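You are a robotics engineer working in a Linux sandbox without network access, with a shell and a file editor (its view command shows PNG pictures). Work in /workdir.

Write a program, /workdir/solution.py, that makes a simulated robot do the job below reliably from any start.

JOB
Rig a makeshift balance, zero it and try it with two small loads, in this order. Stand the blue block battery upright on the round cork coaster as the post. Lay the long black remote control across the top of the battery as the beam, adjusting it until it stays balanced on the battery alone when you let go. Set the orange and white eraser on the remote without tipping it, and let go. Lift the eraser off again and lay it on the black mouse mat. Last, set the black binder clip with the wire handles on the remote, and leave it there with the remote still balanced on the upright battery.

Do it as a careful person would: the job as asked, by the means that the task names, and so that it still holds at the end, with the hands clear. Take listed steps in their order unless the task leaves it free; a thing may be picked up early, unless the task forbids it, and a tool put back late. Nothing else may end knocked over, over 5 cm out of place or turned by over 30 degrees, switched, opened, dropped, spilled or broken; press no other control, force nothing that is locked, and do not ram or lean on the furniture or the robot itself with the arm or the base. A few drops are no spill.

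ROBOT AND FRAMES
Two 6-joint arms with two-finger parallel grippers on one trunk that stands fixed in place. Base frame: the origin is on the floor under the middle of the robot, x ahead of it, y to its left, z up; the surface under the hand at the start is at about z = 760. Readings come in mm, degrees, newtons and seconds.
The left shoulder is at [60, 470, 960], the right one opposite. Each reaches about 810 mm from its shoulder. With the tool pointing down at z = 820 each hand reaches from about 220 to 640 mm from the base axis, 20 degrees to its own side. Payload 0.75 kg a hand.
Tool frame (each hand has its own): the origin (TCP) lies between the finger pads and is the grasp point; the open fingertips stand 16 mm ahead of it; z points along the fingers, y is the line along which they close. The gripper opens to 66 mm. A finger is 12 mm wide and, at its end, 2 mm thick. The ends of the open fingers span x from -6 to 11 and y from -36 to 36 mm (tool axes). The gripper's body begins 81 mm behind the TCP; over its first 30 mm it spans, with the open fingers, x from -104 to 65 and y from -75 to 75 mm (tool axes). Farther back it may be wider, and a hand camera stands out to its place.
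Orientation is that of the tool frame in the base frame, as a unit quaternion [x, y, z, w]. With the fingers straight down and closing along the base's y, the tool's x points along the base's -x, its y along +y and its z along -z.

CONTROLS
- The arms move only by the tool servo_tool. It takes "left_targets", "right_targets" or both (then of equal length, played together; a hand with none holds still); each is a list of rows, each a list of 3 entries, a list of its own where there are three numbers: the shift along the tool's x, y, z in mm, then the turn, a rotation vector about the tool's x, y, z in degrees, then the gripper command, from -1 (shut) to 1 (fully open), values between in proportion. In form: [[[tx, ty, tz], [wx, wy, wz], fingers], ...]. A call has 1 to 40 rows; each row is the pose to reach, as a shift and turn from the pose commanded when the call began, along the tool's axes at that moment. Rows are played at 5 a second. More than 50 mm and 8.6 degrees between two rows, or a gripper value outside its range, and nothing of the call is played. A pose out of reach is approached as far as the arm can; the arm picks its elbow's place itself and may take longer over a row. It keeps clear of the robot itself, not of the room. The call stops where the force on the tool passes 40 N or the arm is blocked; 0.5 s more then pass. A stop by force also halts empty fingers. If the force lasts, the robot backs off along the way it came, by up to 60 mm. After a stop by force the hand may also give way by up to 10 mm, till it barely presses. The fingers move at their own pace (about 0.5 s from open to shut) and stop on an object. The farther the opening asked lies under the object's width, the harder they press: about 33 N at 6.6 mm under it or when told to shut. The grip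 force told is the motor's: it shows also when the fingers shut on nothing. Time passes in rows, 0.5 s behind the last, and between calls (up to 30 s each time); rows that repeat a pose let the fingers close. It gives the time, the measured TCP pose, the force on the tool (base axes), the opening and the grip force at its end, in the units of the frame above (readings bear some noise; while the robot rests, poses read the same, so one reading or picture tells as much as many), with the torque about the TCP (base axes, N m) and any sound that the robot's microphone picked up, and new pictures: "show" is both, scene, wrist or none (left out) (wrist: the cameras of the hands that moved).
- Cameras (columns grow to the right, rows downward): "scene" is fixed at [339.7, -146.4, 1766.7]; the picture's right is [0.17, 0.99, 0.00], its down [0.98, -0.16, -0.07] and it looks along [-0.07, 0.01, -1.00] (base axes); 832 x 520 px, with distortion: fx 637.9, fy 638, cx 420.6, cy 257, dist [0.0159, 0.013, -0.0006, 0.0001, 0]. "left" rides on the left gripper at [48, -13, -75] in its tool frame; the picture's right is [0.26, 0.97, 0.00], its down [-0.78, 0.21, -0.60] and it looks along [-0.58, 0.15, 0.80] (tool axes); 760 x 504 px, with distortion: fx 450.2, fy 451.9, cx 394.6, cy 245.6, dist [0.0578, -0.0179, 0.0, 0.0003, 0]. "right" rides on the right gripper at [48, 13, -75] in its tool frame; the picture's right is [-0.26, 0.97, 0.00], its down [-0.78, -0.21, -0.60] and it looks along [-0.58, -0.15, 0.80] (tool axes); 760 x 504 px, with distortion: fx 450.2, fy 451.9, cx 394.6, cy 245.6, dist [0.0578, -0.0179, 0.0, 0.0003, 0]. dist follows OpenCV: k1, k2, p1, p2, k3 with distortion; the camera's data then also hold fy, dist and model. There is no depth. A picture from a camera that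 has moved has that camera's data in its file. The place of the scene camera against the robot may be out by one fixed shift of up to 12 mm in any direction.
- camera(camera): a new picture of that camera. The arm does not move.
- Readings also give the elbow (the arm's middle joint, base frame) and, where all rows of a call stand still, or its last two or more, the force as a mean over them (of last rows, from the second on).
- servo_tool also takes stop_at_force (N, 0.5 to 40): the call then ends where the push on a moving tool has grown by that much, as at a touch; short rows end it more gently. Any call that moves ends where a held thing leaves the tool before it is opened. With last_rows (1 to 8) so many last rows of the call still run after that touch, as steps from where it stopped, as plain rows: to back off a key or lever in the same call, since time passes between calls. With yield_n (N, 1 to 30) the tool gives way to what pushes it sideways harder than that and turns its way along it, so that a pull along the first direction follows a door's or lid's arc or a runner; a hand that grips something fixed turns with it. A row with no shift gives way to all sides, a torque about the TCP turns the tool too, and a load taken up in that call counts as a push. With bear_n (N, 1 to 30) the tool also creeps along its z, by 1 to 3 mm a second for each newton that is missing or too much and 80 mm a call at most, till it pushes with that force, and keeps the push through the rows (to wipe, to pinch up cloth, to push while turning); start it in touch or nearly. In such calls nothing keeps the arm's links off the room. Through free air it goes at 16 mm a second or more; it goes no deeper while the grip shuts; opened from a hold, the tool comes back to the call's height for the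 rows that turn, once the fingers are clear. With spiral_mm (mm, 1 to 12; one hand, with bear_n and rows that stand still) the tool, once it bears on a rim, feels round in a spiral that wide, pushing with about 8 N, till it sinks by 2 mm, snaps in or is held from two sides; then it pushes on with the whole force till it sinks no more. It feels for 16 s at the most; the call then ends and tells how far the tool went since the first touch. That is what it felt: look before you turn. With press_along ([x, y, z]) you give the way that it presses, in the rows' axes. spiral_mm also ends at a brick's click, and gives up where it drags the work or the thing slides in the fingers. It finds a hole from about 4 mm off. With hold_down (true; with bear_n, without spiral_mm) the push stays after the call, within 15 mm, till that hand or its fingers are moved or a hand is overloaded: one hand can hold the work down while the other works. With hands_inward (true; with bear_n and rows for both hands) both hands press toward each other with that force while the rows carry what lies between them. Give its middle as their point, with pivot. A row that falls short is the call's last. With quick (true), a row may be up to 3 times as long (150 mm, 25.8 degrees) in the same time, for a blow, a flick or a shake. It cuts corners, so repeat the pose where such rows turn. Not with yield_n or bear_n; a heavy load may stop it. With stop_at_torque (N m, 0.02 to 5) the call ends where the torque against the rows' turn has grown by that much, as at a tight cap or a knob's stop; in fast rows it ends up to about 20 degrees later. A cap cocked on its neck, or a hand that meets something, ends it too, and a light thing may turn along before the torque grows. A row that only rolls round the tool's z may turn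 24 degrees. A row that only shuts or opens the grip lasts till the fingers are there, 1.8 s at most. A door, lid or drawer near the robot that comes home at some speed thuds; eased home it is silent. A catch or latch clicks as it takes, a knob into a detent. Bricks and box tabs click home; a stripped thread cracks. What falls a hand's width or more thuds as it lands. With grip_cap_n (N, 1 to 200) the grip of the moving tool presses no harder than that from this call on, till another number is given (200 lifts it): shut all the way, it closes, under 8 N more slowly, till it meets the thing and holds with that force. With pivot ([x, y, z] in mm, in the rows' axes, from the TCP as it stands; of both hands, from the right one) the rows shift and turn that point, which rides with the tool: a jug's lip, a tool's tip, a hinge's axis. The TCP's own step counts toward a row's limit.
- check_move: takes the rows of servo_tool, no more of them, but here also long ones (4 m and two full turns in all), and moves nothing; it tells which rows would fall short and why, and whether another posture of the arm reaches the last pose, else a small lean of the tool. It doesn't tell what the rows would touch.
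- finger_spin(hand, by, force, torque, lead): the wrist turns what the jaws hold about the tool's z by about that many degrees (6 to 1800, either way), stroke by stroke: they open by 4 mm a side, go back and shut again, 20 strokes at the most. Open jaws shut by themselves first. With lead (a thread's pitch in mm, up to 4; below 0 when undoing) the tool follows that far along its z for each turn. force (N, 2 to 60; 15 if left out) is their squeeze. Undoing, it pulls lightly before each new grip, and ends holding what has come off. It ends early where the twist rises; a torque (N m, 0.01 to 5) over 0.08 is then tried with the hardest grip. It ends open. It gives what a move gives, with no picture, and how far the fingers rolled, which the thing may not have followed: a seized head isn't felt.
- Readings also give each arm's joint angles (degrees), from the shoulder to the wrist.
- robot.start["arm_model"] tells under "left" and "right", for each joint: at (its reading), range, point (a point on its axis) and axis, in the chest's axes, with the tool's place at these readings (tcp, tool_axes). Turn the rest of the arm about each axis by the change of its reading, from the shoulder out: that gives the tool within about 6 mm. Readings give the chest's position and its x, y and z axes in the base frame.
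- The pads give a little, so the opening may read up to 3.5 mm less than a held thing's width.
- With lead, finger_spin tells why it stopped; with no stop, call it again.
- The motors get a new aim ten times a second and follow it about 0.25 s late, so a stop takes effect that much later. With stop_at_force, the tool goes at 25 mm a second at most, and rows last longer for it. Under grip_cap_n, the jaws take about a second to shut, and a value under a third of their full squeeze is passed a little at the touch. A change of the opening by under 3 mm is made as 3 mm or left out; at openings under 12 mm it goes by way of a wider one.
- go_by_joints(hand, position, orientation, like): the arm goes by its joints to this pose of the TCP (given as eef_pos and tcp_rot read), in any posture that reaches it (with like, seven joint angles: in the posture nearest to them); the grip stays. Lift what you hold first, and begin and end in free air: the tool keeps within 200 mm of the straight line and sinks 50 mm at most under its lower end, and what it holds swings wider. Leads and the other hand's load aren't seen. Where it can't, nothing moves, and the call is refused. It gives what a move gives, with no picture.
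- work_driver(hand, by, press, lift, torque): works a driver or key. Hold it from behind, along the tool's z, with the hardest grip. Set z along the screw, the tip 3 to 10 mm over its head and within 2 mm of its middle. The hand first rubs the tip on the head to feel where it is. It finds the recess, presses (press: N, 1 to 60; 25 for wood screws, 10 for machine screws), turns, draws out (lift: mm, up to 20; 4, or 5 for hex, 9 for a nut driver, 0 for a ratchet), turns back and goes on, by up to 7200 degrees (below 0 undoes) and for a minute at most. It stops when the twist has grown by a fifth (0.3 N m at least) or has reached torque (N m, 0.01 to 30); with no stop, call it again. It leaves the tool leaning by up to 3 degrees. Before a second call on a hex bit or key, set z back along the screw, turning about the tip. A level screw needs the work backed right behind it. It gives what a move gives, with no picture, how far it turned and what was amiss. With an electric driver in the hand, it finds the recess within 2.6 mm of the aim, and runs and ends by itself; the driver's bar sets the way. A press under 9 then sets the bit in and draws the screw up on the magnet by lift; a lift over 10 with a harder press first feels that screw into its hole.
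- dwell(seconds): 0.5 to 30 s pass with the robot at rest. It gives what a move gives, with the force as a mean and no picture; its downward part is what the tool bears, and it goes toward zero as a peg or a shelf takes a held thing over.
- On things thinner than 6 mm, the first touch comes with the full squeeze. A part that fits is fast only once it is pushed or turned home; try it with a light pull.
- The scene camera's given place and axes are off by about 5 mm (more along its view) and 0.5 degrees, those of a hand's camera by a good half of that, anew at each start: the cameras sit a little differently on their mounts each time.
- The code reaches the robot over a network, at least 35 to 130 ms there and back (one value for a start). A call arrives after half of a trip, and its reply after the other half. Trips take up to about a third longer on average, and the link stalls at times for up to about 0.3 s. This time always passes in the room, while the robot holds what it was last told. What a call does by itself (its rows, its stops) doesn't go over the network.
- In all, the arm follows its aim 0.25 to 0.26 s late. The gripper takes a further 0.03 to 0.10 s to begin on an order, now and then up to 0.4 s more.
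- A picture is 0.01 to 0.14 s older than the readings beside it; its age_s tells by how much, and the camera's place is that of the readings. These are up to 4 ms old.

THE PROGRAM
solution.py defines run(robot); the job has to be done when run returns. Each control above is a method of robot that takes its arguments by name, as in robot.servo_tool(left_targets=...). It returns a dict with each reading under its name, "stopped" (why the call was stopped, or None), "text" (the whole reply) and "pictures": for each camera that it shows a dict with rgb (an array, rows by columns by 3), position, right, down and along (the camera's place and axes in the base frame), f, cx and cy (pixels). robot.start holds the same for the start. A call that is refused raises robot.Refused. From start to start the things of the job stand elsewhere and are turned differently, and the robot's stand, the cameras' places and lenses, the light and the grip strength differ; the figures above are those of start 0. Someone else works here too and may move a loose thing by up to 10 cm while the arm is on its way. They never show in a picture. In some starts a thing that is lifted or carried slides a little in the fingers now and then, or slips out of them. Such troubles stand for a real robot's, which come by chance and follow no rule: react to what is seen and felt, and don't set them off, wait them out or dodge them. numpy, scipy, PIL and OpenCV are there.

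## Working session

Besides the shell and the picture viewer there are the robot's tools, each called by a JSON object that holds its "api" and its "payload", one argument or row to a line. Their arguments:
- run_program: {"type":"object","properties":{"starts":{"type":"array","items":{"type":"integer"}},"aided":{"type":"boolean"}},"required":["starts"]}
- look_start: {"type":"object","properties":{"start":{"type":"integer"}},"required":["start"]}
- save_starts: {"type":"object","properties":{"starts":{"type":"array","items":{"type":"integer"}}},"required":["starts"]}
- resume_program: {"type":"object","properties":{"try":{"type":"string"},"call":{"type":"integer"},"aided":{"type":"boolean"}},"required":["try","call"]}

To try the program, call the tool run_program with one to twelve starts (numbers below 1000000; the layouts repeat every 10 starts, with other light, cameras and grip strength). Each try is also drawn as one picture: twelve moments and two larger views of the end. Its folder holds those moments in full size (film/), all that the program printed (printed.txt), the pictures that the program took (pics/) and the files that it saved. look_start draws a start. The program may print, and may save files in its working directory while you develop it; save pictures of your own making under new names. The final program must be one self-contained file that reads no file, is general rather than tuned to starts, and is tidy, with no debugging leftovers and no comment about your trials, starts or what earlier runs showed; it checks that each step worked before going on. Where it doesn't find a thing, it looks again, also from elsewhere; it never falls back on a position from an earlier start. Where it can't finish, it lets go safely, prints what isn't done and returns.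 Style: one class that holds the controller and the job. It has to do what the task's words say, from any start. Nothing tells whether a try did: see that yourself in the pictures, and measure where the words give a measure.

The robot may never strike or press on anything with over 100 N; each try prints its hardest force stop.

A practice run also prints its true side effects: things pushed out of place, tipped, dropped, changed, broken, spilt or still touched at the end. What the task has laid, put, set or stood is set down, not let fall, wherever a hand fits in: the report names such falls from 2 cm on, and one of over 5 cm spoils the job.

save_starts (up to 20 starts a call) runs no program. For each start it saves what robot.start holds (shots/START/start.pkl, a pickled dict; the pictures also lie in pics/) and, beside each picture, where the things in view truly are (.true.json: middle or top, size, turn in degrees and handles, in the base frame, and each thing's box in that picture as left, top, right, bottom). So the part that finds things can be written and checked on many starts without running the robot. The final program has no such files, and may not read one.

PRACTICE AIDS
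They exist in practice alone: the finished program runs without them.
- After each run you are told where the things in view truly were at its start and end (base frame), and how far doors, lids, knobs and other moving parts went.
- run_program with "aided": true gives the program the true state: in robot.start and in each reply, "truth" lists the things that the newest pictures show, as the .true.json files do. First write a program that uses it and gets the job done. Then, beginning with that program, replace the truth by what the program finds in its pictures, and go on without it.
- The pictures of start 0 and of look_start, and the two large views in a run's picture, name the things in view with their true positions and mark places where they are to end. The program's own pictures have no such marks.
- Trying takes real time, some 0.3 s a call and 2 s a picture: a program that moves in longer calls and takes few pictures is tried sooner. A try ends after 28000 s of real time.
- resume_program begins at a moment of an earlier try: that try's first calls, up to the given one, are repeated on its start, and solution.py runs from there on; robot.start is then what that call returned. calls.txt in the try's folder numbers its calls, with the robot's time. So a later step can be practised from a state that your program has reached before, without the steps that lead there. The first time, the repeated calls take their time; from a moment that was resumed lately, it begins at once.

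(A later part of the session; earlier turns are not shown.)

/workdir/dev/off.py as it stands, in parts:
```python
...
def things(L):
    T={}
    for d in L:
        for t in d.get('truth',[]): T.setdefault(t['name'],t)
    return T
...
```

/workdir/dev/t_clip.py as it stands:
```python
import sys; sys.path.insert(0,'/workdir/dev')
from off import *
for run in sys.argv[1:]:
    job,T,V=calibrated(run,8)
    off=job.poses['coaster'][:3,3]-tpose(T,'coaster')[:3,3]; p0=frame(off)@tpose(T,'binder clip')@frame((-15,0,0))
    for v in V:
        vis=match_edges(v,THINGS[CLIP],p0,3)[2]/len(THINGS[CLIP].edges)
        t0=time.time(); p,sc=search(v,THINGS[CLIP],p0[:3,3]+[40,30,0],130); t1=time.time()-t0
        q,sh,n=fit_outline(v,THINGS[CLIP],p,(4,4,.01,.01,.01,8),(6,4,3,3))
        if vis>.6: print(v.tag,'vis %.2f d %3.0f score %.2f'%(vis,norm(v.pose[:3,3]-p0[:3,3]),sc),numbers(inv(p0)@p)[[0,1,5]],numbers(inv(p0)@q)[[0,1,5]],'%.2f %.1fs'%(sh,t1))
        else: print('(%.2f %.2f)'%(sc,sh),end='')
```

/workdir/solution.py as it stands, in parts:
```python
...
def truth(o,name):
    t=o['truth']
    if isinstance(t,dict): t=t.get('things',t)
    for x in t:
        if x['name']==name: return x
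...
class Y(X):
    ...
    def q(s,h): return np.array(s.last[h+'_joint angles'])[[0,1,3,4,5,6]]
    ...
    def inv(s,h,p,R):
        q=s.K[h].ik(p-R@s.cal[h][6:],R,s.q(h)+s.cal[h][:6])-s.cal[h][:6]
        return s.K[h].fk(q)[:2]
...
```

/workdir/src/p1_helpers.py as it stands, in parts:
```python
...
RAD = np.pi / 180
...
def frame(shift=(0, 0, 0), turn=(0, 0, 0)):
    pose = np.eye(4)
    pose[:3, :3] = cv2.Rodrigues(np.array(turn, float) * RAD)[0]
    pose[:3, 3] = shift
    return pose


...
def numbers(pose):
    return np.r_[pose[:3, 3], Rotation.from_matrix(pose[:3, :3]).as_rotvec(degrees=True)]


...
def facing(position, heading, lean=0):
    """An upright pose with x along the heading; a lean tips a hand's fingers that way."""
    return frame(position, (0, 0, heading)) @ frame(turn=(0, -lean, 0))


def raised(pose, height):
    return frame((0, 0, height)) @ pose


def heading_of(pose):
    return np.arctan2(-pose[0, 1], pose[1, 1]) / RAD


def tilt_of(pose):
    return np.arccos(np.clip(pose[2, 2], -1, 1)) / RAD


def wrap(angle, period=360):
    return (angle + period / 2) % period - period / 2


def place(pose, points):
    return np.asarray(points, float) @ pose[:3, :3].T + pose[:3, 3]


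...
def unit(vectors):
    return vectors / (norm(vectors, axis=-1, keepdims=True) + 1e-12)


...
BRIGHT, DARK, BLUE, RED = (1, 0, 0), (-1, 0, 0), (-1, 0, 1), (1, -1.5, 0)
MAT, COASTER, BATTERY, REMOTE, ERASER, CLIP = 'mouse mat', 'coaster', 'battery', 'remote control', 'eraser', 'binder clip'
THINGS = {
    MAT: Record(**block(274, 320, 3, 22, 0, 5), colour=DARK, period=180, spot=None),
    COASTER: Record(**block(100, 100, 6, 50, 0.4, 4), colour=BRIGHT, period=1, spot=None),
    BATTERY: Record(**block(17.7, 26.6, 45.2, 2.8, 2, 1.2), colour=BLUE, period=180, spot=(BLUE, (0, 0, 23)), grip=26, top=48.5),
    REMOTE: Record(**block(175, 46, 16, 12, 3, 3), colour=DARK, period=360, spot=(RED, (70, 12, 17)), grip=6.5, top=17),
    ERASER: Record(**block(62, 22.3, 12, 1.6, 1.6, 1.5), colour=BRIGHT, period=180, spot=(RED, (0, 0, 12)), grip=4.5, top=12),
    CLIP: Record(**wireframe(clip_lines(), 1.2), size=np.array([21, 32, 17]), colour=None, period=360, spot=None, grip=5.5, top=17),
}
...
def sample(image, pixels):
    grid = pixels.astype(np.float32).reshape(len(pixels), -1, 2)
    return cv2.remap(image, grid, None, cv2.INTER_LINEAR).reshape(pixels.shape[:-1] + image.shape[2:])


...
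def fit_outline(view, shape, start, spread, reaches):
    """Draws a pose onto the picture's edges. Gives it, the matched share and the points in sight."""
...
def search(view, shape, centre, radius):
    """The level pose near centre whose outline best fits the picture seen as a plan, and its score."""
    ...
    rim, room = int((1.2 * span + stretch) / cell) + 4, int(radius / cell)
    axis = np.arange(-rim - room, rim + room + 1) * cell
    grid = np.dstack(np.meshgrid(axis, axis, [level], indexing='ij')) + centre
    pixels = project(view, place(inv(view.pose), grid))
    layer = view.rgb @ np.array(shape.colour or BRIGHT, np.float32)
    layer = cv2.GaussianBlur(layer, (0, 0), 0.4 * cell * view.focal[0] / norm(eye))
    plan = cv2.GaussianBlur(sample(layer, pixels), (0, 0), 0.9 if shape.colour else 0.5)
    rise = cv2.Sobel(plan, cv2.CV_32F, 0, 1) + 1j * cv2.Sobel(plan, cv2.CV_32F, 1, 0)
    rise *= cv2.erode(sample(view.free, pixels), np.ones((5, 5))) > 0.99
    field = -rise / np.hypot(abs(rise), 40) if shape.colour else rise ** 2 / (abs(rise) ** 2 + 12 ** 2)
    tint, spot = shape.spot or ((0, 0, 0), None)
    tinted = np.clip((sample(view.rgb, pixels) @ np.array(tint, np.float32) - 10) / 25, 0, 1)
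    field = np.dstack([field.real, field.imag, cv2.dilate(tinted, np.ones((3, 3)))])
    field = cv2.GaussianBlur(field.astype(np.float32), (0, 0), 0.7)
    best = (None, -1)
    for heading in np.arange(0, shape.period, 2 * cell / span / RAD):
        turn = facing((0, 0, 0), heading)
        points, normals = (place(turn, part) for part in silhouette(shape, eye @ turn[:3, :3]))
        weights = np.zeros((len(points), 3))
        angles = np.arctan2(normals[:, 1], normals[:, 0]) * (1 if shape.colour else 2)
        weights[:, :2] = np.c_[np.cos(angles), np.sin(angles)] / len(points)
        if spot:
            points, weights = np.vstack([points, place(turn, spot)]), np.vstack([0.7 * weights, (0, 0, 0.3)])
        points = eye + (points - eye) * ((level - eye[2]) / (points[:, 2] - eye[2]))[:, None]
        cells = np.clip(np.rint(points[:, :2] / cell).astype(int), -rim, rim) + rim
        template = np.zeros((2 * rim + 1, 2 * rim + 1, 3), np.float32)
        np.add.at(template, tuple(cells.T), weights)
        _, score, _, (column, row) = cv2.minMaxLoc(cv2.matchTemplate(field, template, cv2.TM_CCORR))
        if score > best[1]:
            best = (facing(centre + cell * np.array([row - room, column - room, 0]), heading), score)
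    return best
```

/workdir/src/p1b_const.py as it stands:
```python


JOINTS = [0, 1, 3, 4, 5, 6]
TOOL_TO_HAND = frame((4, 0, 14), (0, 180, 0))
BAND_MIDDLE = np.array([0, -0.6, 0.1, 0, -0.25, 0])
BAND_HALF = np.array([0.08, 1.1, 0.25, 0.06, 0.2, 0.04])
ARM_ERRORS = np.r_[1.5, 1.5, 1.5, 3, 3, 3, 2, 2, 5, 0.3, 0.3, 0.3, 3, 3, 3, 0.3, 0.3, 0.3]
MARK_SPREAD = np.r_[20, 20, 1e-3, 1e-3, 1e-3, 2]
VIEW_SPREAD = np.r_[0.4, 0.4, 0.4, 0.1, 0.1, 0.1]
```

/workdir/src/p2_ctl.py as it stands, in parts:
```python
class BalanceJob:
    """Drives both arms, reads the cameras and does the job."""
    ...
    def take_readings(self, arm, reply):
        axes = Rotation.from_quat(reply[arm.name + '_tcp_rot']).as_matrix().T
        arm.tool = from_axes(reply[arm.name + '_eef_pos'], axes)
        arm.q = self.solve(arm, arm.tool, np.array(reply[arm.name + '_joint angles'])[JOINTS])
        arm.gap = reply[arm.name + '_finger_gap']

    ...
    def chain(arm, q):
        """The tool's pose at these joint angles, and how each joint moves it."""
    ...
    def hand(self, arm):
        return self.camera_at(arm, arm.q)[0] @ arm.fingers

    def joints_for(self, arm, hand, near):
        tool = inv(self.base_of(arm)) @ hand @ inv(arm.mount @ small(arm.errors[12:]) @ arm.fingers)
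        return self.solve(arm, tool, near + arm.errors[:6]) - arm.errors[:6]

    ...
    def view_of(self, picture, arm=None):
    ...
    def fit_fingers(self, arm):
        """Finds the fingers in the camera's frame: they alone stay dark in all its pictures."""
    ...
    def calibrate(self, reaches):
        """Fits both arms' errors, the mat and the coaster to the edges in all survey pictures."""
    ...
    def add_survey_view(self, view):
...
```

```bash
cd /workdir; python3 - <<'E'
s=open('src/p1_helpers.py').read()
s=s.replace('''    tint, spot = shape.spot or ((0, 0, 0), None)
    tinted = np.clip((sample(view.rgb, pixels) @ np.array(tint, np.float32) - 10) / 25, 0, 1)
    field = np.dstack([field.real, field.imag, cv2.dilate(tinted, np.ones((3, 3)))])
''','''    if shape.tint:
        tinted = np.clip((sample(view.rgb, pixels) @ np.array(shape.tint, np.float32) - 10) / 25, 0, 1)
        sign = cv2.dilate(tinted, np.ones((3, 3)))
    else:
        sign = (1 - 2 * abs(field)) * valid
    field = np.dstack([field.real, field.imag, sign])
''')
s=s.replace('''    rise *= cv2.erode(sample(view.free, pixels), np.ones((5, 5))) > 0.99
''','''    valid = cv2.erode(sample(view.free, pixels), np.ones((5, 5))) > 0.99
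    rise *= valid
''')
s=s.replace('''        if spot:
            points, weights = np.vstack([points, place(turn, spot)]), np.vstack([0.7 * weights, (0, 0, 0.3)])
''','''        if shape.spots:
            points = np.vstack([points, place(turn, shape.spots)])
            weights = np.vstack([0.7 * weights] + [(0, 0, 0.3 / len(shape.spots))] * len(shape.spots))
''')
s=s.replace("period=180, spot=None","period=180, tint=None, spots=[]").replace("period=1, spot=None","period=1, tint=None, spots=[]")
s=s.replace("spot=(BLUE, (0, 0, 23))","tint=BLUE, spots=[(0, 0, 23)]").replace("spot=(RED, (70, 12, 17))","tint=RED, spots=[(70, 12, 17)]").replace("spot=(RED, (0, 0, 12))","tint=RED, spots=[(0, 0, 12)]")
s=s.replace("period=360, spot=None","period=360, tint=None, spots=[(x, side * y, 3) for x, y in ((-20, 10), (-5, 26), (10, 24), (22, 16), (36, 15), (48, 5)) for side in (-1, 1)]")
open('src/p1_helpers.py','w').write(s)
E
cat > src/p3_move.py <<'E'

    # ------------------------------------------------------------ motion

    def play(self, arm, aims, **options):
        """Plays joint aims as rows of the tool. Gives why it was stopped, if it was."""
        for first in range(0, len(aims), 40):
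            part = aims[first:first + 40]
            poses = [self.chain(arm, aim)[0] for aim in part]
            changes = [numbers(inv(arm.command) @ pose).tolist() for pose in poses]
            rows = [[change[:3], change[3:], arm.opening / 33 - 1] for change in changes]
            reply = self.robot.servo_tool(**{arm.name + '_targets': rows}, **options)
            for each in self.arms:
                self.take_readings(each, reply)
            if reply['stopped']:
                arm.command, arm.aim = arm.tool, arm.q
                return reply['stopped']
            arm.command, arm.aim = poses[-1], part[-1]
        return None

    def stretch(self, arm, hand):
        wrist = place(hand @ inv(arm.home @ TOOL_TO_HAND), arm.points[4])
        return norm(wrist - arm.shoulder)

    def lean_to_reach(self, arm, position, heading, least):
        leans = (lean for lean in range(least, 45) if self.stretch(arm, facing(position, heading, lean)) < EASY_STRETCH)
        return next(leans, 45)

    @staticmethod
    def outward(arm, position):
        away = position - arm.shoulder
        return np.arctan2(away[1], away[0]) / RAD

    def move(self, arm, goal, pace=20):
        """Goes straight to a pose of the hand.

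        Friction holds each joint anywhere within a band round its aim. So the aim leads by
        the band's edge while the joint moves, and returns to the band's middle at the end.
        """
        if self.stretch(arm, goal) > FULL_STRETCH:
            raise RuntimeError(f'the {arm.name} arm cannot reach far enough')
        for _ in range(3):
            start = self.hand(arm)
            shift, turn = goal[:3, 3] - start[:3, 3], numbers(inv(start) @ goal)[3:]
            count = int(1.6 * max(norm(shift), 4 * norm(turn)) / pace) + 1
            path = [arm.q]
            for part in (1 - np.cos(np.linspace(0, np.pi, count + 1)[1:])) / 2:
                path.append(self.joints_for(arm, frame(shift * part) @ start @ frame(turn=turn * part), path[-1]))
            path = np.array(path)
            moving = np.ptp(path, axis=0) > 0.03
            rising = np.diff(path, axis=0) > 0
            leads = np.where(moving, np.where(rising, arm.lead[1], arm.lead[-1]), arm.aim - arm.q)
            middle = (arm.lead[1] + arm.lead[-1]) / 2
            aims = [arm.q + middle + 0.8 * (leads[0] - middle), *(path[1:] + leads)]
            stopped = self.play(arm, aims + [aims[-1]] * 2 + [path[-1] + np.where(moving, middle, leads[-1])])
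            if not stopped:
                short = (path[-1] - arm.q) * moving * BAND_LEARNING
                for side in (-1, 1):
                    arm.lead[side] = arm.lead[side] + short * np.where(rising[-1] == (side > 0), 1, BAND_SHARING)
                return
            if arm.load and not self.holds(arm):
                return
            pace /= 2
        raise RuntimeError(f'the {arm.name} arm was stopped: {stopped}')

    def travel(self, arm, goal, height=None):
        """Goes to a pose of the hand by way of a height at which it clears the things."""
        start = self.hand(arm)
        pace = 10 if arm.load else 22
        height = CRUISE if height is None else height
        if norm((goal - start)[:2, 3]) > 25:
            if start[2, 3] < height - 8:
                self.move(arm, raised(start, height - start[2, 3]), pace)
            if goal[2, 3] < height - 8:
                self.move(arm, raised(goal, height - goal[2, 3]), pace)
        self.move(arm, goal, pace)

    def miss(self, arm, goal):
        """How far the hand is from a pose: ahead, sideways and upward."""
        return (self.hand(arm) - goal)[:3, 3] @ facing((0, 0, 0), heading_of(goal))[:3, :3]

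    def settle(self, arm, goal, tolerance):
        for _ in range(15):
            turn = norm(numbers(inv(goal) @ self.hand(arm))[3:])
            if turn < 0.7 and (abs(self.miss(arm, goal)) < tolerance).all():
                return
            self.move(arm, goal, 6)

    def set_fingers(self, arm, opening, rows=3, **options):
        arm.opening = opening
        self.play(arm, [arm.aim] * rows, **options)

    def holds(self, arm):
        return abs(arm.gap - THINGS[arm.load.name].size[1] + 1) < 3.5

    def shoulder_way(self, arm):
        """How the fingertips shift for each degree that the shoulder lets the arm down."""
        motion = self.chain(arm, arm.q)[1][:, 1]
        return motion[:3] + np.cross(motion[3:] * RAD, self.hand(arm)[:3, 3])

    def lower_to_touch(self, arm, goal):
        """Lets the shoulder down by a millimetre at a time until the load stands on something."""
        step = np.eye(6)[1] / -self.shoulder_way(arm)[2]
        aim = arm.aim.copy()
        aim[1] = arm.q[1] + arm.lead[1][1] - 0.25
        heights = [self.miss(arm, goal)[2]]
        while heights[-1] > -8 and len(heights) < 30:
            aim = aim + step
            self.play(arm, [aim])
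            heights.append(self.miss(arm, goal)[2])
            stalled = len(heights) > 4 and heights[-5] - heights[-1] < 0.7
            if stalled and (heights[0] - heights[-1] > 1.5 or len(heights) > 9):
                break
        self.note('touch', np.array(heights), 'lead', arm.aim[1] - arm.q[1], arm.lead[1][1])
        aim = aim.copy()
        aim[1] = arm.q[1] + (arm.lead[1][1] + arm.lead[-1][1]) / 2
        self.play(arm, [aim] * 2)
        return heights[-1] > -8

    def note(self, *words):
        pass

    def check(self, *words):
        pass

    def rest(self, arm):
        self.travel(arm, REST[arm.name])
E
cat >> src/p1b_const.py <<'E'
BAND_LEARNING = np.array([0.5, 0.8, 0.5, 0.4, 0.4, 0.4])
BAND_SHARING = np.array([1, 0.4, 0.8, 1, 0.9, 1])
EASY_STRETCH, FULL_STRETCH = 560, 592
DESK = 760
CRUISE = DESK + 125
REST = {'left': facing((270, 310, 990), -35), 'right': facing((250, -200, 990), 30)}
E
cat > src/p4_job.py <<'E'

    # ------------------------------------------------------------ finding things

    def look(self, arm=None):
        name = arm.name if arm else 'scene'
        return self.view_of(self.robot.camera(camera=name)['pictures'][name], arm)

    def vantage(self, arm, point, heading, lean, distance):
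        """The hand's pose from which the point shows just beyond the fingertips."""
        back = frame(distance * unit(inv(arm.fingers)[:3, 3]))
        while lean < 45 and self.stretch(arm, facing(point, heading, lean) @ back) > EASY_STRETCH:
            lean += 2
        return facing(point, heading, lean) @ back

    def on_mat(self, position, margin=0):
        return (abs(place(inv(self.poses[MAT]), position)[:2]) < THINGS[MAT].size[:2] / 2 - margin).all()

    def grounded(self, name, pose):
        """The pose let down on to the desk, the mat or the coaster, whichever lies under it."""
        height = DESK
        if self.on_mat(pose[:3, 3]):
            height += THINGS[MAT].size[2]
        if name != COASTER and norm((pose - self.poses[COASTER])[:2, 3]) < THINGS[COASTER].size[0] / 2:
            height += THINGS[COASTER].size[2]
        return raised(pose, height - pose[2, 3])

    def measure(self, view, name, pose, reach=12, spread=LYING):
        """The thing's pose near this one, or None where the picture does not bear it out."""
        pose, share, count = fit_outline(view, THINGS[name], pose, spread, (reach, reach * 0.6, 4, 3))
        self.note('measure', name, share, count)
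        return pose if share > 0.45 and count > 25 else None

    def spot(self, view, name, near, radius):
        pose, score = search(view, THINGS[name], self.grounded(name, near)[:3, 3], radius)
        self.note('spot', name, view.arm and view.arm.name, score, pose[:3, 3], heading_of(pose))
        return self.grounded(name, pose) if score > 0.4 else None

    def guesses(self, arm, name):
        """Places at which to look for a thing: where it was, where the scene camera has it, and round about."""
        last = self.poses.get(name)
        if last is not None:
            yield last, 0
        self.rest(arm)
        middle = self.poses[MAT] if last is None else last
        seen = self.spot(self.look(), name, middle, 170)
        if seen is not None:
            yield seen, 20
        for k, way in enumerate(range(0, 360, 60)):
            yield facing(middle[:3, 3], self.outward(arm, middle[:3, 3]) + way) @ frame((75, 0, 0)), (-20, 20)[k % 2]

    def locate(self, arm, name):
        """Finds a thing with the camera of the hand that is to deal with it."""
        span = THINGS[name].size[0]
        for pose, swing in self.guesses(arm, name):
            for _ in range(3):
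                point = pose[:3, 3]
                heading = self.grip_heading(arm, pose) if name == REMOTE and not swing else self.outward(arm, point) + swing
                self.travel(arm, self.vantage(arm, point, heading, 5, 120 + 0.4 * span), None)
                view = self.look(arm)
                pose = self.spot(view, name, pose, 70)
                pose = None if pose is None else self.measure(view, name, pose)
                if pose is None:
                    break
                if norm(pose[:3, 3] - point) < 30:
                    self.poses[name] = pose
                    self.check(name, pose)
                    return pose
        raise RuntimeError(f'the {name} was not found')

    def grip_heading(self, arm, pose):
        outward = self.outward(arm, pose[:3, 3])
        return outward + wrap(heading_of(pose) - outward, 180)

    # ------------------------------------------------------------ taking and setting down

    def grip_pose(self, arm, name, pose, lean):
        return facing(place(pose, (0, 0, THINGS[name].grip)), self.grip_heading(arm, pose), lean)

    def take(self, arm, name, lean):
        thing = THINGS[name]
        for _ in range(4):
            pose = self.locate(arm, name)
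            arm.opening = thing.size[1] + 14
            self.travel(arm, raised(self.grip_pose(arm, name, pose, lean), thing.top - thing.grip + 20))
            pose = self.measure(self.look(arm), name, pose)
            if pose is not None and self.close_on(arm, name, pose, lean):
                return
        raise RuntimeError(f'the {name} could not be picked up')

    def close_on(self, arm, name, pose, lean):
        thing, goal = THINGS[name], self.grip_pose(arm, name, pose, lean)
        self.check(name, pose)
        self.settle(arm, raised(goal, thing.top - thing.grip + 8), (2.5, 1.5, 3))
        self.settle(arm, raised(goal, 5), (2, 1, 2))
        self.settle(arm, goal, (1.5, 0.6, 0.8))
        again = self.measure(self.look(arm), name, pose)
        self.note('at grip', again is not None and numbers(inv(pose) @ again))
        self.set_fingers(arm, 0, 7, grip_cap_n=thing.force)
        held = inv(self.hand(arm)) @ pose
        self.note('closed', numbers(held), arm.gap)
        arm.load = Record(name=name, pose=held)
        view = self.look(arm)
        again = self.measure(view, name, pose)
        self.note('in hand', again is not None and numbers(inv(self.hand(arm)) @ again))
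        x, _, z = held[:3, 3]
        pitch = np.arctan2(held[0, 2], held[2, 2]) / RAD
        arm.load.pose = frame((x, 0, z), (0, pitch, 0)) @ frame(turn=(0, 0, 180 * (held[1, 1] < 0)))
        self.move(arm, raised(self.hand(arm), 15), 5)
        self.check(name, self.hand(arm) @ arm.load.pose, self.look(arm))
        return self.holds(arm)

    def set_down(self, arm, position, heading, height, tolerance=(2, 0.7, 1)):
        name = arm.load.name
        target = facing(position, heading - heading_of(arm.load.pose))
        goal = target @ inv(arm.load.pose)
        self.travel(arm, raised(goal, 15), goal[2, 3] - position[2] + height)
        self.check(name, self.hand(arm) @ arm.load.pose, self.look(arm))
        if name == REMOTE:
            self.look(self.right)
        if not self.holds(arm):
            raise RuntimeError(f'the {name} slipped out')
        way = self.shoulder_way(arm)
        self.settle(arm, raised(goal, 8), (2, 1.5, 2))
        self.settle(arm, frame(way * 4 / way[2]) @ goal, tolerance)
        self.lower_to_touch(arm, goal)
        self.note('down', self.miss(arm, goal))
        pose = self.hand(arm) @ arm.load.pose
        self.check(name, pose, self.look(arm))
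        self.set_fingers(arm, THINGS[name].size[1] + 12, 6)
        arm.load = None
        self.check(name, pose, self.look(arm))
        self.poses[name] = raised(pose, position[2] - pose[2, 3])
        self.move(arm, raised(self.hand(arm), THINGS[name].top - THINGS[name].grip + 20), 6)
        self.check(name, pose, self.look(arm))

    # ------------------------------------------------------------ the job

    def survey(self):
        for arm in self.arms:
            self.move(arm, frame((REST[arm.name] - self.hand(arm))[:3, 3]) @ self.hand(arm))
            self.rest(arm)
        view = self.look()
        self.poses[MAT], score = search(view, THINGS[MAT], np.array([420, 0, DESK]), 300)
        self.poses[COASTER], score = search(view, THINGS[COASTER], self.poses[MAT][:3, 3] + (0, 0, 3), 180)
        for name in (BATTERY, ERASER, CLIP, REMOTE):
            pose = self.spot(view, name, frame((420, 0, DESK)) if name == REMOTE else self.poses[MAT], 300 if name == REMOTE else 130)
            if pose is not None:
                self.poses[name] = pose
        for arm in self.arms:
            point = self.poses[COASTER][:3, 3].copy()
            for swing, lean, distance, aside in SURVEY:
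                heading = self.outward(arm, point) + (swing if arm is self.right else -swing)
                toward = unit(self.poses[MAT][:3, 3] - point)
                self.travel(arm, self.vantage(arm, point + aside * toward, heading, lean, distance))
                self.add_survey_view(self.look(arm))
                self.note('survey', self.hand(arm)[:3, 3], self.survey_views[-1].matched, self.survey_views[-1].seen)
            self.note('fingers', self.fit_fingers(arm), numbers(inv(TOOL_TO_HAND) @ arm.mount @ arm.fingers))
            if arm is self.left:
                self.rest(arm)
        self.calibrate((3, 3))
        self.check('calibrated')

    def stand_battery(self):
        arm = self.right
        top = place(self.poses[COASTER], (0, 0, THINGS[COASTER].size[2]))
        heading = self.outward(self.left, top) + 90
        self.take(arm, BATTERY, self.lean_to_reach(arm, top + (0, 0, 40), heading, 15))
        self.set_down(arm, top, heading, top[2] + 25, (2, 2, 1))
        arm.opening = 66
        self.travel(arm, self.vantage(arm, top + (0, 0, 35), heading, 35, 175))
        self.poses[BATTERY] = self.measure(self.look(arm), BATTERY, self.poses[BATTERY])
        self.check(BATTERY, self.poses[BATTERY])

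    def lay_remote(self):
        arm = self.left
        top = place(self.poses[BATTERY], (0, 0, THINGS[BATTERY].top))
        heading = self.grip_heading(arm, self.poses[BATTERY] @ frame(turn=(0, 0, 90)))
        lean = self.lean_to_reach(arm, top + (0, 0, 15), heading, 15)
        self.travel(arm, facing(top + (0, 0, 20), heading, lean) @ frame((-10, 0, 0)))
        post = self.measure(self.look(arm), BATTERY, self.poses[BATTERY], 20, (4, 4, 0.7, 0.2, 0.2, 5))
        self.check(BATTERY, post)
        top = place(post, (0, 0, THINGS[BATTERY].top))
        self.take(arm, REMOTE, lean)
        self.set_down(arm, top, heading, top[2] + 15, (2, 0.5, 1))
        self.look(self.right)
        arm.opening = 66
        self.rest(arm)
        self.check(REMOTE, self.poses[REMOTE], self.look(self.right))

    def load_beam(self, name):
        arm = self.right
        top = place(self.poses[BATTERY], (0, 0, THINGS[BATTERY].top + THINGS[REMOTE].top))
        heading = self.grip_heading(arm, self.poses[BATTERY])
        lean = self.lean_to_reach(arm, top + (0, 0, 15), heading, 15)
        self.take(arm, name, lean)
        home = self.poses[name]
        self.set_down(arm, top, heading, top[2] + 15, (1, 1.5, 1))
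        arm.opening = 66
        self.travel(arm, self.vantage(arm, top, heading, 15, 130))
        self.check(name, self.poses[name], self.look(arm))
        self.check(REMOTE, self.poses[REMOTE])
        return home, lean

    def try_eraser(self):
        arm = self.right
        home, lean = self.load_beam(ERASER)
        arm.opening = THINGS[ERASER].size[1] + 14
        self.travel(arm, raised(self.grip_pose(arm, ERASER, self.poses[ERASER], lean), 28))
        pose = self.measure(self.look(arm), ERASER, self.poses[ERASER])
        self.close_on(arm, ERASER, self.poses[ERASER] if pose is None else pose, lean)
        self.check(REMOTE, self.poses[REMOTE])
        self.set_down(arm, home[:3, 3], self.grip_heading(arm, home), self.poses[ERASER][2, 3] + 15, (3, 3, 1))

    def run(self):
        self.survey()
        self.stand_battery()
        self.lay_remote()
        self.try_eraser()
        self.load_beam(CLIP)
        self.rest(self.right)
        self.check(REMOTE, self.poses[REMOTE], self.look())


def run(robot):
    BalanceJob(robot).run()
E
cat >> src/p1b_const.py <<'E'
LYING = (6, 6, 0.3, 0.1, 0.1, 8)
SURVEY = [(0, 0, 200, 30), (35, 10, 170, 40), (10, 25, 190, 10), (-25, 15, 170, 30), (-10, 0, 130, 20), (20, 5, 130, 40), (0, 30, 230, 40)]
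E
sed -i 's/grip=26, top=48.5/grip=26, top=48.5, force=12/; s/grip=6.5, top=17/grip=6.5, top=17, force=18/; s/grip=4.5, top=12/grip=4.5, top=12, force=7/; s/grip=5.5, top=17/grip=5.5, top=17, force=10/' src/p1_helpers.py
cat > dev/harness.py <<'E'


# ======== dev harness ========
import pickle, traceback, time
np.set_printoptions(suppress=True,linewidth=250,precision=2,floatmode='fixed',sign=' ',legacy='1.25')
TN={'mouse mat':'mouse mat','coaster':'coaster','battery':'block battery','remote control':'remote control','eraser':'eraser','binder clip':'binder clip'}
class Spy:
    def __init__(s,r):
        s.r=r; s.start=r.start; s.Refused=r.Refused; s.log=[dict(r.start,call='start')]; s.truth={}; s.f=open('trace.txt','w'); s.clock=0; s.job=None; s.upd(r.start)
    def upd(s,o):
        for t in o.get('truth') or []:
            if t['name'] in TN.values():
                old=s.truth.get(t['name']); s.truth[t['name']]=dict(t,n=len(s.log)-1)
    def __getattr__(s,k):
        def f(**kw):
            o=getattr(s.r,k)(**kw); d={a:b for a,b in o.items() if a!='text'}; d['call']=k; d['kw']=kw
            if o.get('pictures') and s.job:
                d['state']=dict(poses=dict(s.job.poses),arms={a.name:dict(vars(a)) for a in s.job.arms})
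            s.log.append(d); s.upd(o); s.clock=o.get('clock',s.clock)
            if o.get('stopped'): print('  STOP',len(s.log)-1,k,o['stopped'],file=s.f)
            for l in o['text'].splitlines():
                if 'sound' in l or 'hear' in l: print('  SOUND',len(s.log)-1,l,file=s.f)
            return o
        return f
class Dev(BalanceJob):
    off=np.eye(4)
    def note(s,*w):
        print('%3d %5.0f'%(len(s.robot.log)-1,s.robot.clock),*[('%.2f'%x if isinstance(x,(float,np.floating)) else x) for x in w],file=s.robot.f,flush=True)
    def tp(s,n):
        t=s.robot.truth.get(TN[n])
        if t is None: return None
        p=facing([*t['centre'][:2],t['centre'][2]-t['size'][2]/2],t['yaw']+(0 if n=='eraser' else 90))
        return p@frame((-15,0,0)) if n==CLIP else p
    def check(s,name,pose=None,*a):
        if not s.robot.truth: return s.note('check',name,None if pose is None else np.r_[pose[:3,3],heading_of(pose)])
        if name=='calibrated':
            c=s.tp(COASTER); y=wrap(heading_of(s.poses[MAT])-heading_of(s.tp(MAT)),180); y=wrap(heading_of(s.poses[MAT])+1.2,180)
            s.off=frame(s.poses[COASTER][:3,3],(0,0,y))@frame(-c[:3,3]); s.note('frame off',(s.poses[COASTER]-c)[:3,3],y)
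            for a in s.arms: s.note(a.name,a.errors)
            return
        t=s.robot.truth.get(TN[name])
        if t is None or pose is None: return s.note('check',name,'none')
        d=inv(pose)@s.off@s.tp(name)
        s.note('   TRUE',name,'true-est',d[:3,3].round(1),'yaw %.0f'%wrap(heading_of(d),180),'tilt %s/%.1f'%(t['tilt'],tilt_of(pose)),t['centre'],'age',len(s.robot.log)-1-t['n'])
def run(robot):
    spy=Spy(robot); job=Dev(spy); spy.job=job; t0=time.time()
    try: job.run()
    except Exception: traceback.print_exc(); traceback.print_exc(file=spy.f)
    finally:
        print('calls',len(spy.log),'pictures',sum(1 for d in spy.log if d.get('pictures')),'real %.0f s'%(time.time()-t0)); spy.f.close()
        for d in spy.log:
            for p in (d.get('pictures') or {}).values(): p['rgb']=None
        pickle.dump(spy.log,open('log.pkl','wb'))
E
cat > dev/mk.sh <<'E'
#!/bin/bash
cd /workdir; cat $(ls src/p[0-9]*.py | LC_ALL=C sort) dev/harness.py > solution.py; python3 -m py_compile solution.py && wc -l solution.py
E
chmod +x dev/mk.sh; dev/mk.sh; ls src/p[0-9]*.py | LC_ALL=C sort; python3 dev/t_clip.py runs/004_start7 2>&1 | cut -c1-400
python3 - <<'E'
import sys,os; sys.path.insert(0,'/workdir/dev')
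from off import *
st=pickle.load(open('shots/0/start.pkl','rb')); job=BalanceJob(Record(start=st))
for c in ([430,-60,763],[480,-60,763],[480,-10,763],[430,-10,763]):
  c=np.array(c,float); print(c)
  for arm in job.arms:
    o=[]
    for swing, lean, distance, aside in SURVEY:
        h=job.outward(arm,c)+(swing if arm is job.right else -swing); g=job.vantage(arm,c+aside*np.array([-.1,-1,0]),h,lean,distance)
        o.append('%s h%d l%d'%(g[:3,3].astype(int),h,tilt_of(g)))
    print('  ',*o)
E
```

```text
839 solution.py
src/p1_helpers.py
src/p1b_const.py
src/p2_ctl.py
src/p3_move.py
src/p4_job.py
<string>:197: RuntimeWarning: divide by zero encountered in divide
<string>:197: RuntimeWarning: invalid value encountered in multiply
(0.31 0.36)(0.34 0.29)(0.40 0.34)L3 vis 1.00 d 335 score 0.41 [ 0.12  2.69 -6.48] [ 1.49  1.21 -0.95] 0.79 0.7s
(0.35 0.34)(0.35 0.23)(0.37 0.33)(0.32 0.34)L8 vis 1.00 d 325 score 0.44 [ 1.54  4.11 -6.48] [ 2.25  1.51 -1.70] 0.81 0.7s
(0.33 0.29)(0.29 0.10)(0.37 0.21)(0.37 0.25)L13 vis 1.00 d 435 score 0.36 [-55.37 -92.65 -90.00] [-54.35 -94.48 -92.98] 0.36 0.7s
(0.31 0.28)(0.32 0.37)L16 vis 0.62 d 251 score 0.31 [ -61.07 -162.37  144.64] [ -64.14 -166.50  136.72] 0.22 0.7s
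(0.36 0.37)L18 vis 0.92 d 290 score 0.33 [ 1.54 -1.58  1.47] [ 1.86  1.17 -2.50] 0.71 0.7s
L19 vis 0.86 d 323 score 0.33 [ 0.12 -0.16 -2.51] [ 0.90  1.20 -2.10] 0.72 0.7s
(0.28 0.11)(0.32 0.19)(0.31 0.31)(0.36 0.44)(0.30 0.18)(0.34 0.20)(0.31 0.24)R7 vis 0.97 d 241 score 0.49 [-1.30  1.26 -2.51] [ 0.24  1.61 -0.37] 0.85 0.6s
(0.37 0.26)(0.33 0.33)(0.33 0.22)(0.33 0.36)(0.32 0.15)(0.32 0.23)(0.32 0.13)(0.39 0.26)(0.33 0.31)(0.34 0.25)R18 vis 0.73 d 224 score 0.37 [  0.12 -95.49  84.99] [  0.02 -94.99  89.51] 0.27 0.6s
(0.31 0.32)
[430.00 -60.00 763.00]
   [338  -9 923] h-55 l10 [ 404    8  891] h-90 l14 [ 344   52  881] h-65 l25 [320 -53 890] h-30 l14 [357 -33 861] h-45 l14 [387 -22 860] h-75 l14 [ 293   38  890] h-55 l29
   [ 348 -140  940] h47 l0 [ 392 -197  897] h82 l10 [ 330 -183  879] h57 l25 [ 315 -114  888] h22 l14 [ 372 -103  878] h37 l0 [ 385 -157  872] h67 l4 [ 277 -223  887] h47 l29
[480.00 -60.00 763.00]
   [377  -6 914] h-51 l14 [ 446   19  879] h-86 l20 [ 387   47  881] h-61 l25 [356 -54 877] h-26 l21 [399 -33 855] h-41 l18 [430 -15 850] h-71 l21 [ 334   29  890] h-51 l29
   [ 395 -135  940] h44 l0 [ 436 -195  897] h79 l10 [ 373 -176  879] h54 l25 [ 363 -107  888] h19 l14 [420 -99 878] h34 l0 [ 432 -154  872] h64 l4 [ 319 -213  887] h44 l29
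[480.00 -10.00 763.00]
   [ 384   26  927] h-48 l7 [ 442   51  895] h-83 l11 [ 381   92  881] h-58 l25 [366 -15 890] h-23 l14 [ 405    6  864] h-38 l11 [ 430   19  863] h-68 l12 [ 328   72  890] h-48 l29
   [398 -89 940] h47 l0 [ 442 -147  897] h82 l10 [ 379 -132  879] h57 l25 [365 -64 888] h22 l14 [415 -57 873] h37 l4 [ 435 -106  872] h67 l4 [ 326 -172  887] h47 l29
[430.00 -10.00 763.00]
   [ 345   22  934] h-52 l4 [ 399   48  899] h-87 l10 [ 339   98  881] h-62 l25 [318  -8 890] h-27 l14 [ 365    3  872] h-42 l6 [ 388   11  870] h-72 l7 [ 286   81  890] h-52 l29
   [351 -94 940] h51 l0 [ 398 -149  897] h86 l10 [ 337 -138  879] h61 l25 [316 -71 888] h26 l14 [373 -56 878] h41 l0 [ 388 -109  872] h71 l4 [ 284 -181  887] h51 l29
```

```bash
cd /workdir; sed -i 's/if score > 0.4 else None/if score > 0.3 else None/' src/p4_job.py; dev/mk.sh
```

```text
839 solution.py
```

{"api": "run_program", "payload": {
  "starts": [0],
  "aided": true
}}

```text
start 0: the program ran to its end; ended at 423 s after 254 calls; force stops 0; side effects: none; picture: runs/012_start0/film.png
truly, at the start (base frame, mm): block battery middle [410.0, -180.0, 787.0], turned -90.0 degrees; coaster middle [430.0, -60.0, 766.0], turned -90.0 degrees; remote control middle [290.0, 168.0, 769.0], turned 175.0 degrees; eraser middle [330.0, -50.0, 769.0], turned -90.0 degrees; mouse mat middle [422.0, -143.0, 761.0], turned -91.0 degrees; binder clip middle [330.0, -160.0, 771.0], turned 0.0 degrees; number pad enter key middle [370.0, 47.0, 786.0], slid to -0.0 (shut 0.0, open 4.0); number pad dot key middle [360.0, 66.0, 785.0], slid to -0.0 (shut 0.0, open 4.0); number pad three key middle [379.0, 66.0, 786.0], slid to -0.0 (shut 0.0, open 4.0); number pad two key middle [379.0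, 85.0, 786.0], slid to -0.0 (shut 0.0, open 4.0); number pad zero key middle [360.0, 95.0, 785.0], slid to -0.0 (shut 0.0, open 4.0); number pad six key middle [398.0, 67.0, 787.0], slid to -0.0 (shut 0.0, open 4.0); number pad plus key middle [408.0, 48.0, 788.0], slid to -0.0 (shut 0.0, open 4.0); number pad five key middle [398.0, 86.0, 787.0], slid to -0.0 (shut 0.0, open 4.0); number pad one key middle [379.0, 104.0, 786.0], slid to -0.0 (shut 0.0, open 4.0); number pad nine key middle [417.0, 67.0, 788.0], slid to -0.0 (shut 0.0, open 4.0)
truly, at the end (base frame, mm): block battery middle [431.0, -58.0, 793.0], turned -55.0 degrees; coaster middle [430.0, -60.0, 766.0], turned -90.0 degrees; remote control middle [431.0, -57.0, 826.0], turned -147.0 degrees; eraser middle [330.0, -48.0, 769.0], turned -91.0 degrees; mouse mat middle [422.0, -142.0, 761.0], turned -91.0 degrees; binder clip middle [445.0, -48.0, 840.0], turned -57.0 degrees; space key middle [357.0, 335.0, 785.0], slid to -0.0 (shut 0.0, open 4.0); second alt key middle [358.0, 264.0, 785.0], slid to -0.0 (shut 0.0, open 4.0); n key middle [377.0, 319.0, 786.0], slid to -0.0 (shut 0.0, open 4.0); m key middle [377.0, 300.0, 786.0], slid to -0.0 (shut 0.0, open 4.0); b key middle [376.0, 338.0, 786.0], slid to -0.0 (shut 0.0, open 4.0); comma key middle [377.0, 281.0, 786.0], slid to -0.0 (shut 0.0, open 4.0); fn key middle [358.0, 240.0, 785.0], slid to -0.0 (shut 0.0, open 4.0); v key middle [376.0, 357.0, 786.0], slid to -0.0 (shut 0.0, open 4.0); dot key middle [377.0, 262.0, 786.0], slid to -0.0 (shut 0.0, open 4.0); j key middle [396.0, 309.0, 787.0], slid to -0.0 (shut 0.0, open 4.0)
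truly, parts that move: number pad enter key slides from 0 (shut) to 4 (open) mm: -0 at the start, -0 to -0 on the way, -0 at the end; number pad dot key slides from 0 (shut) to 4 (open) mm: -0 at the start, -0 to -0 on the way, -0 at the end; number pad three key slides from 0 (shut) to 4 (open) mm: -0 at the start, -0 to -0 on the way, -0 at the end; number pad two key slides from 0 (shut) to 4 (open) mm: -0 at the start, -0 to -0 on the way, -0 at the end; number pad zero key slides from 0 (shut) to 4 (open) mm: -0 at the start, -0 to -0 on the way, -0 at the end; number pad six key slides from 0 (shut) to 4 (open) mm: -0 at the start, -0 to -0 on the way, -0 at the end; number pad plus key slides from 0 (shut) to 4 (open) mm: -0 at the start, -0 to -0 on the way, -0 at the end; number pad five key slides from 0 (shut) to 4 (open) mm: -0 at the start, -0 to -0 on the way, -0 at the end
solution.py:197: RuntimeWarning: divide by zero encountered in divide
  slopes = normals * (view.focal[0] / local[:, 2] / norm(across, axis=1))[:, None]
solution.py:197: RuntimeWarning: invalid value encountered in multiply
  slopes = normals * (view.focal[0] / local[:, 2] / norm(across, axis=1))[:, None]
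calls 255 pictures 69 real 639 s
```

```bash
cd /workdir; ls; ls src dev runs; wc -l src/*.py dev/harness.py; cat dev/mk.sh
```

```text
__pycache__
dev
pics
runs
shots
solution.py
src
start0
dev:
base.py
base2.py
base3.py
clipgeo.py
crops.py
e1.py
e2.py
e3.py
e4.py
e5.py
e6.py
e7.py
e8.py
e9.py
errfit.py
fing.py
gt.py
harness.py
idplot.py
idstat.py
idstat2.py
kin.py
lag.py
lay.py
maxim.py
mk.sh
mkres.py
mont.py
noise.py
off.py
ortho.py
shapefit.py
t_clip.py
t_scene.py
vis0.py

runs:
002_start0
003_start5
004_start0
004_start7
005_start0
006_start0
006_start13
006_start7
007_start0
008_start0
009_start0
010_start0
011_start0
012_start0

src:
p1_helpers.py
p1b_const.py
p2_ctl.py
p3_move.py
p4_job.py
  262 src/p1_helpers.py
   17 src/p1b_const.py
  156 src/p2_ctl.py
  126 src/p3_move.py
  225 src/p4_job.py
   53 dev/harness.py
  839 total
#!/bin/bash
cd /workdir; cat $(ls src/p[0-9]*.py | LC_ALL=C sort) dev/harness.py > solution.py; python3 -m py_compile solution.py && wc -l solution.py
```

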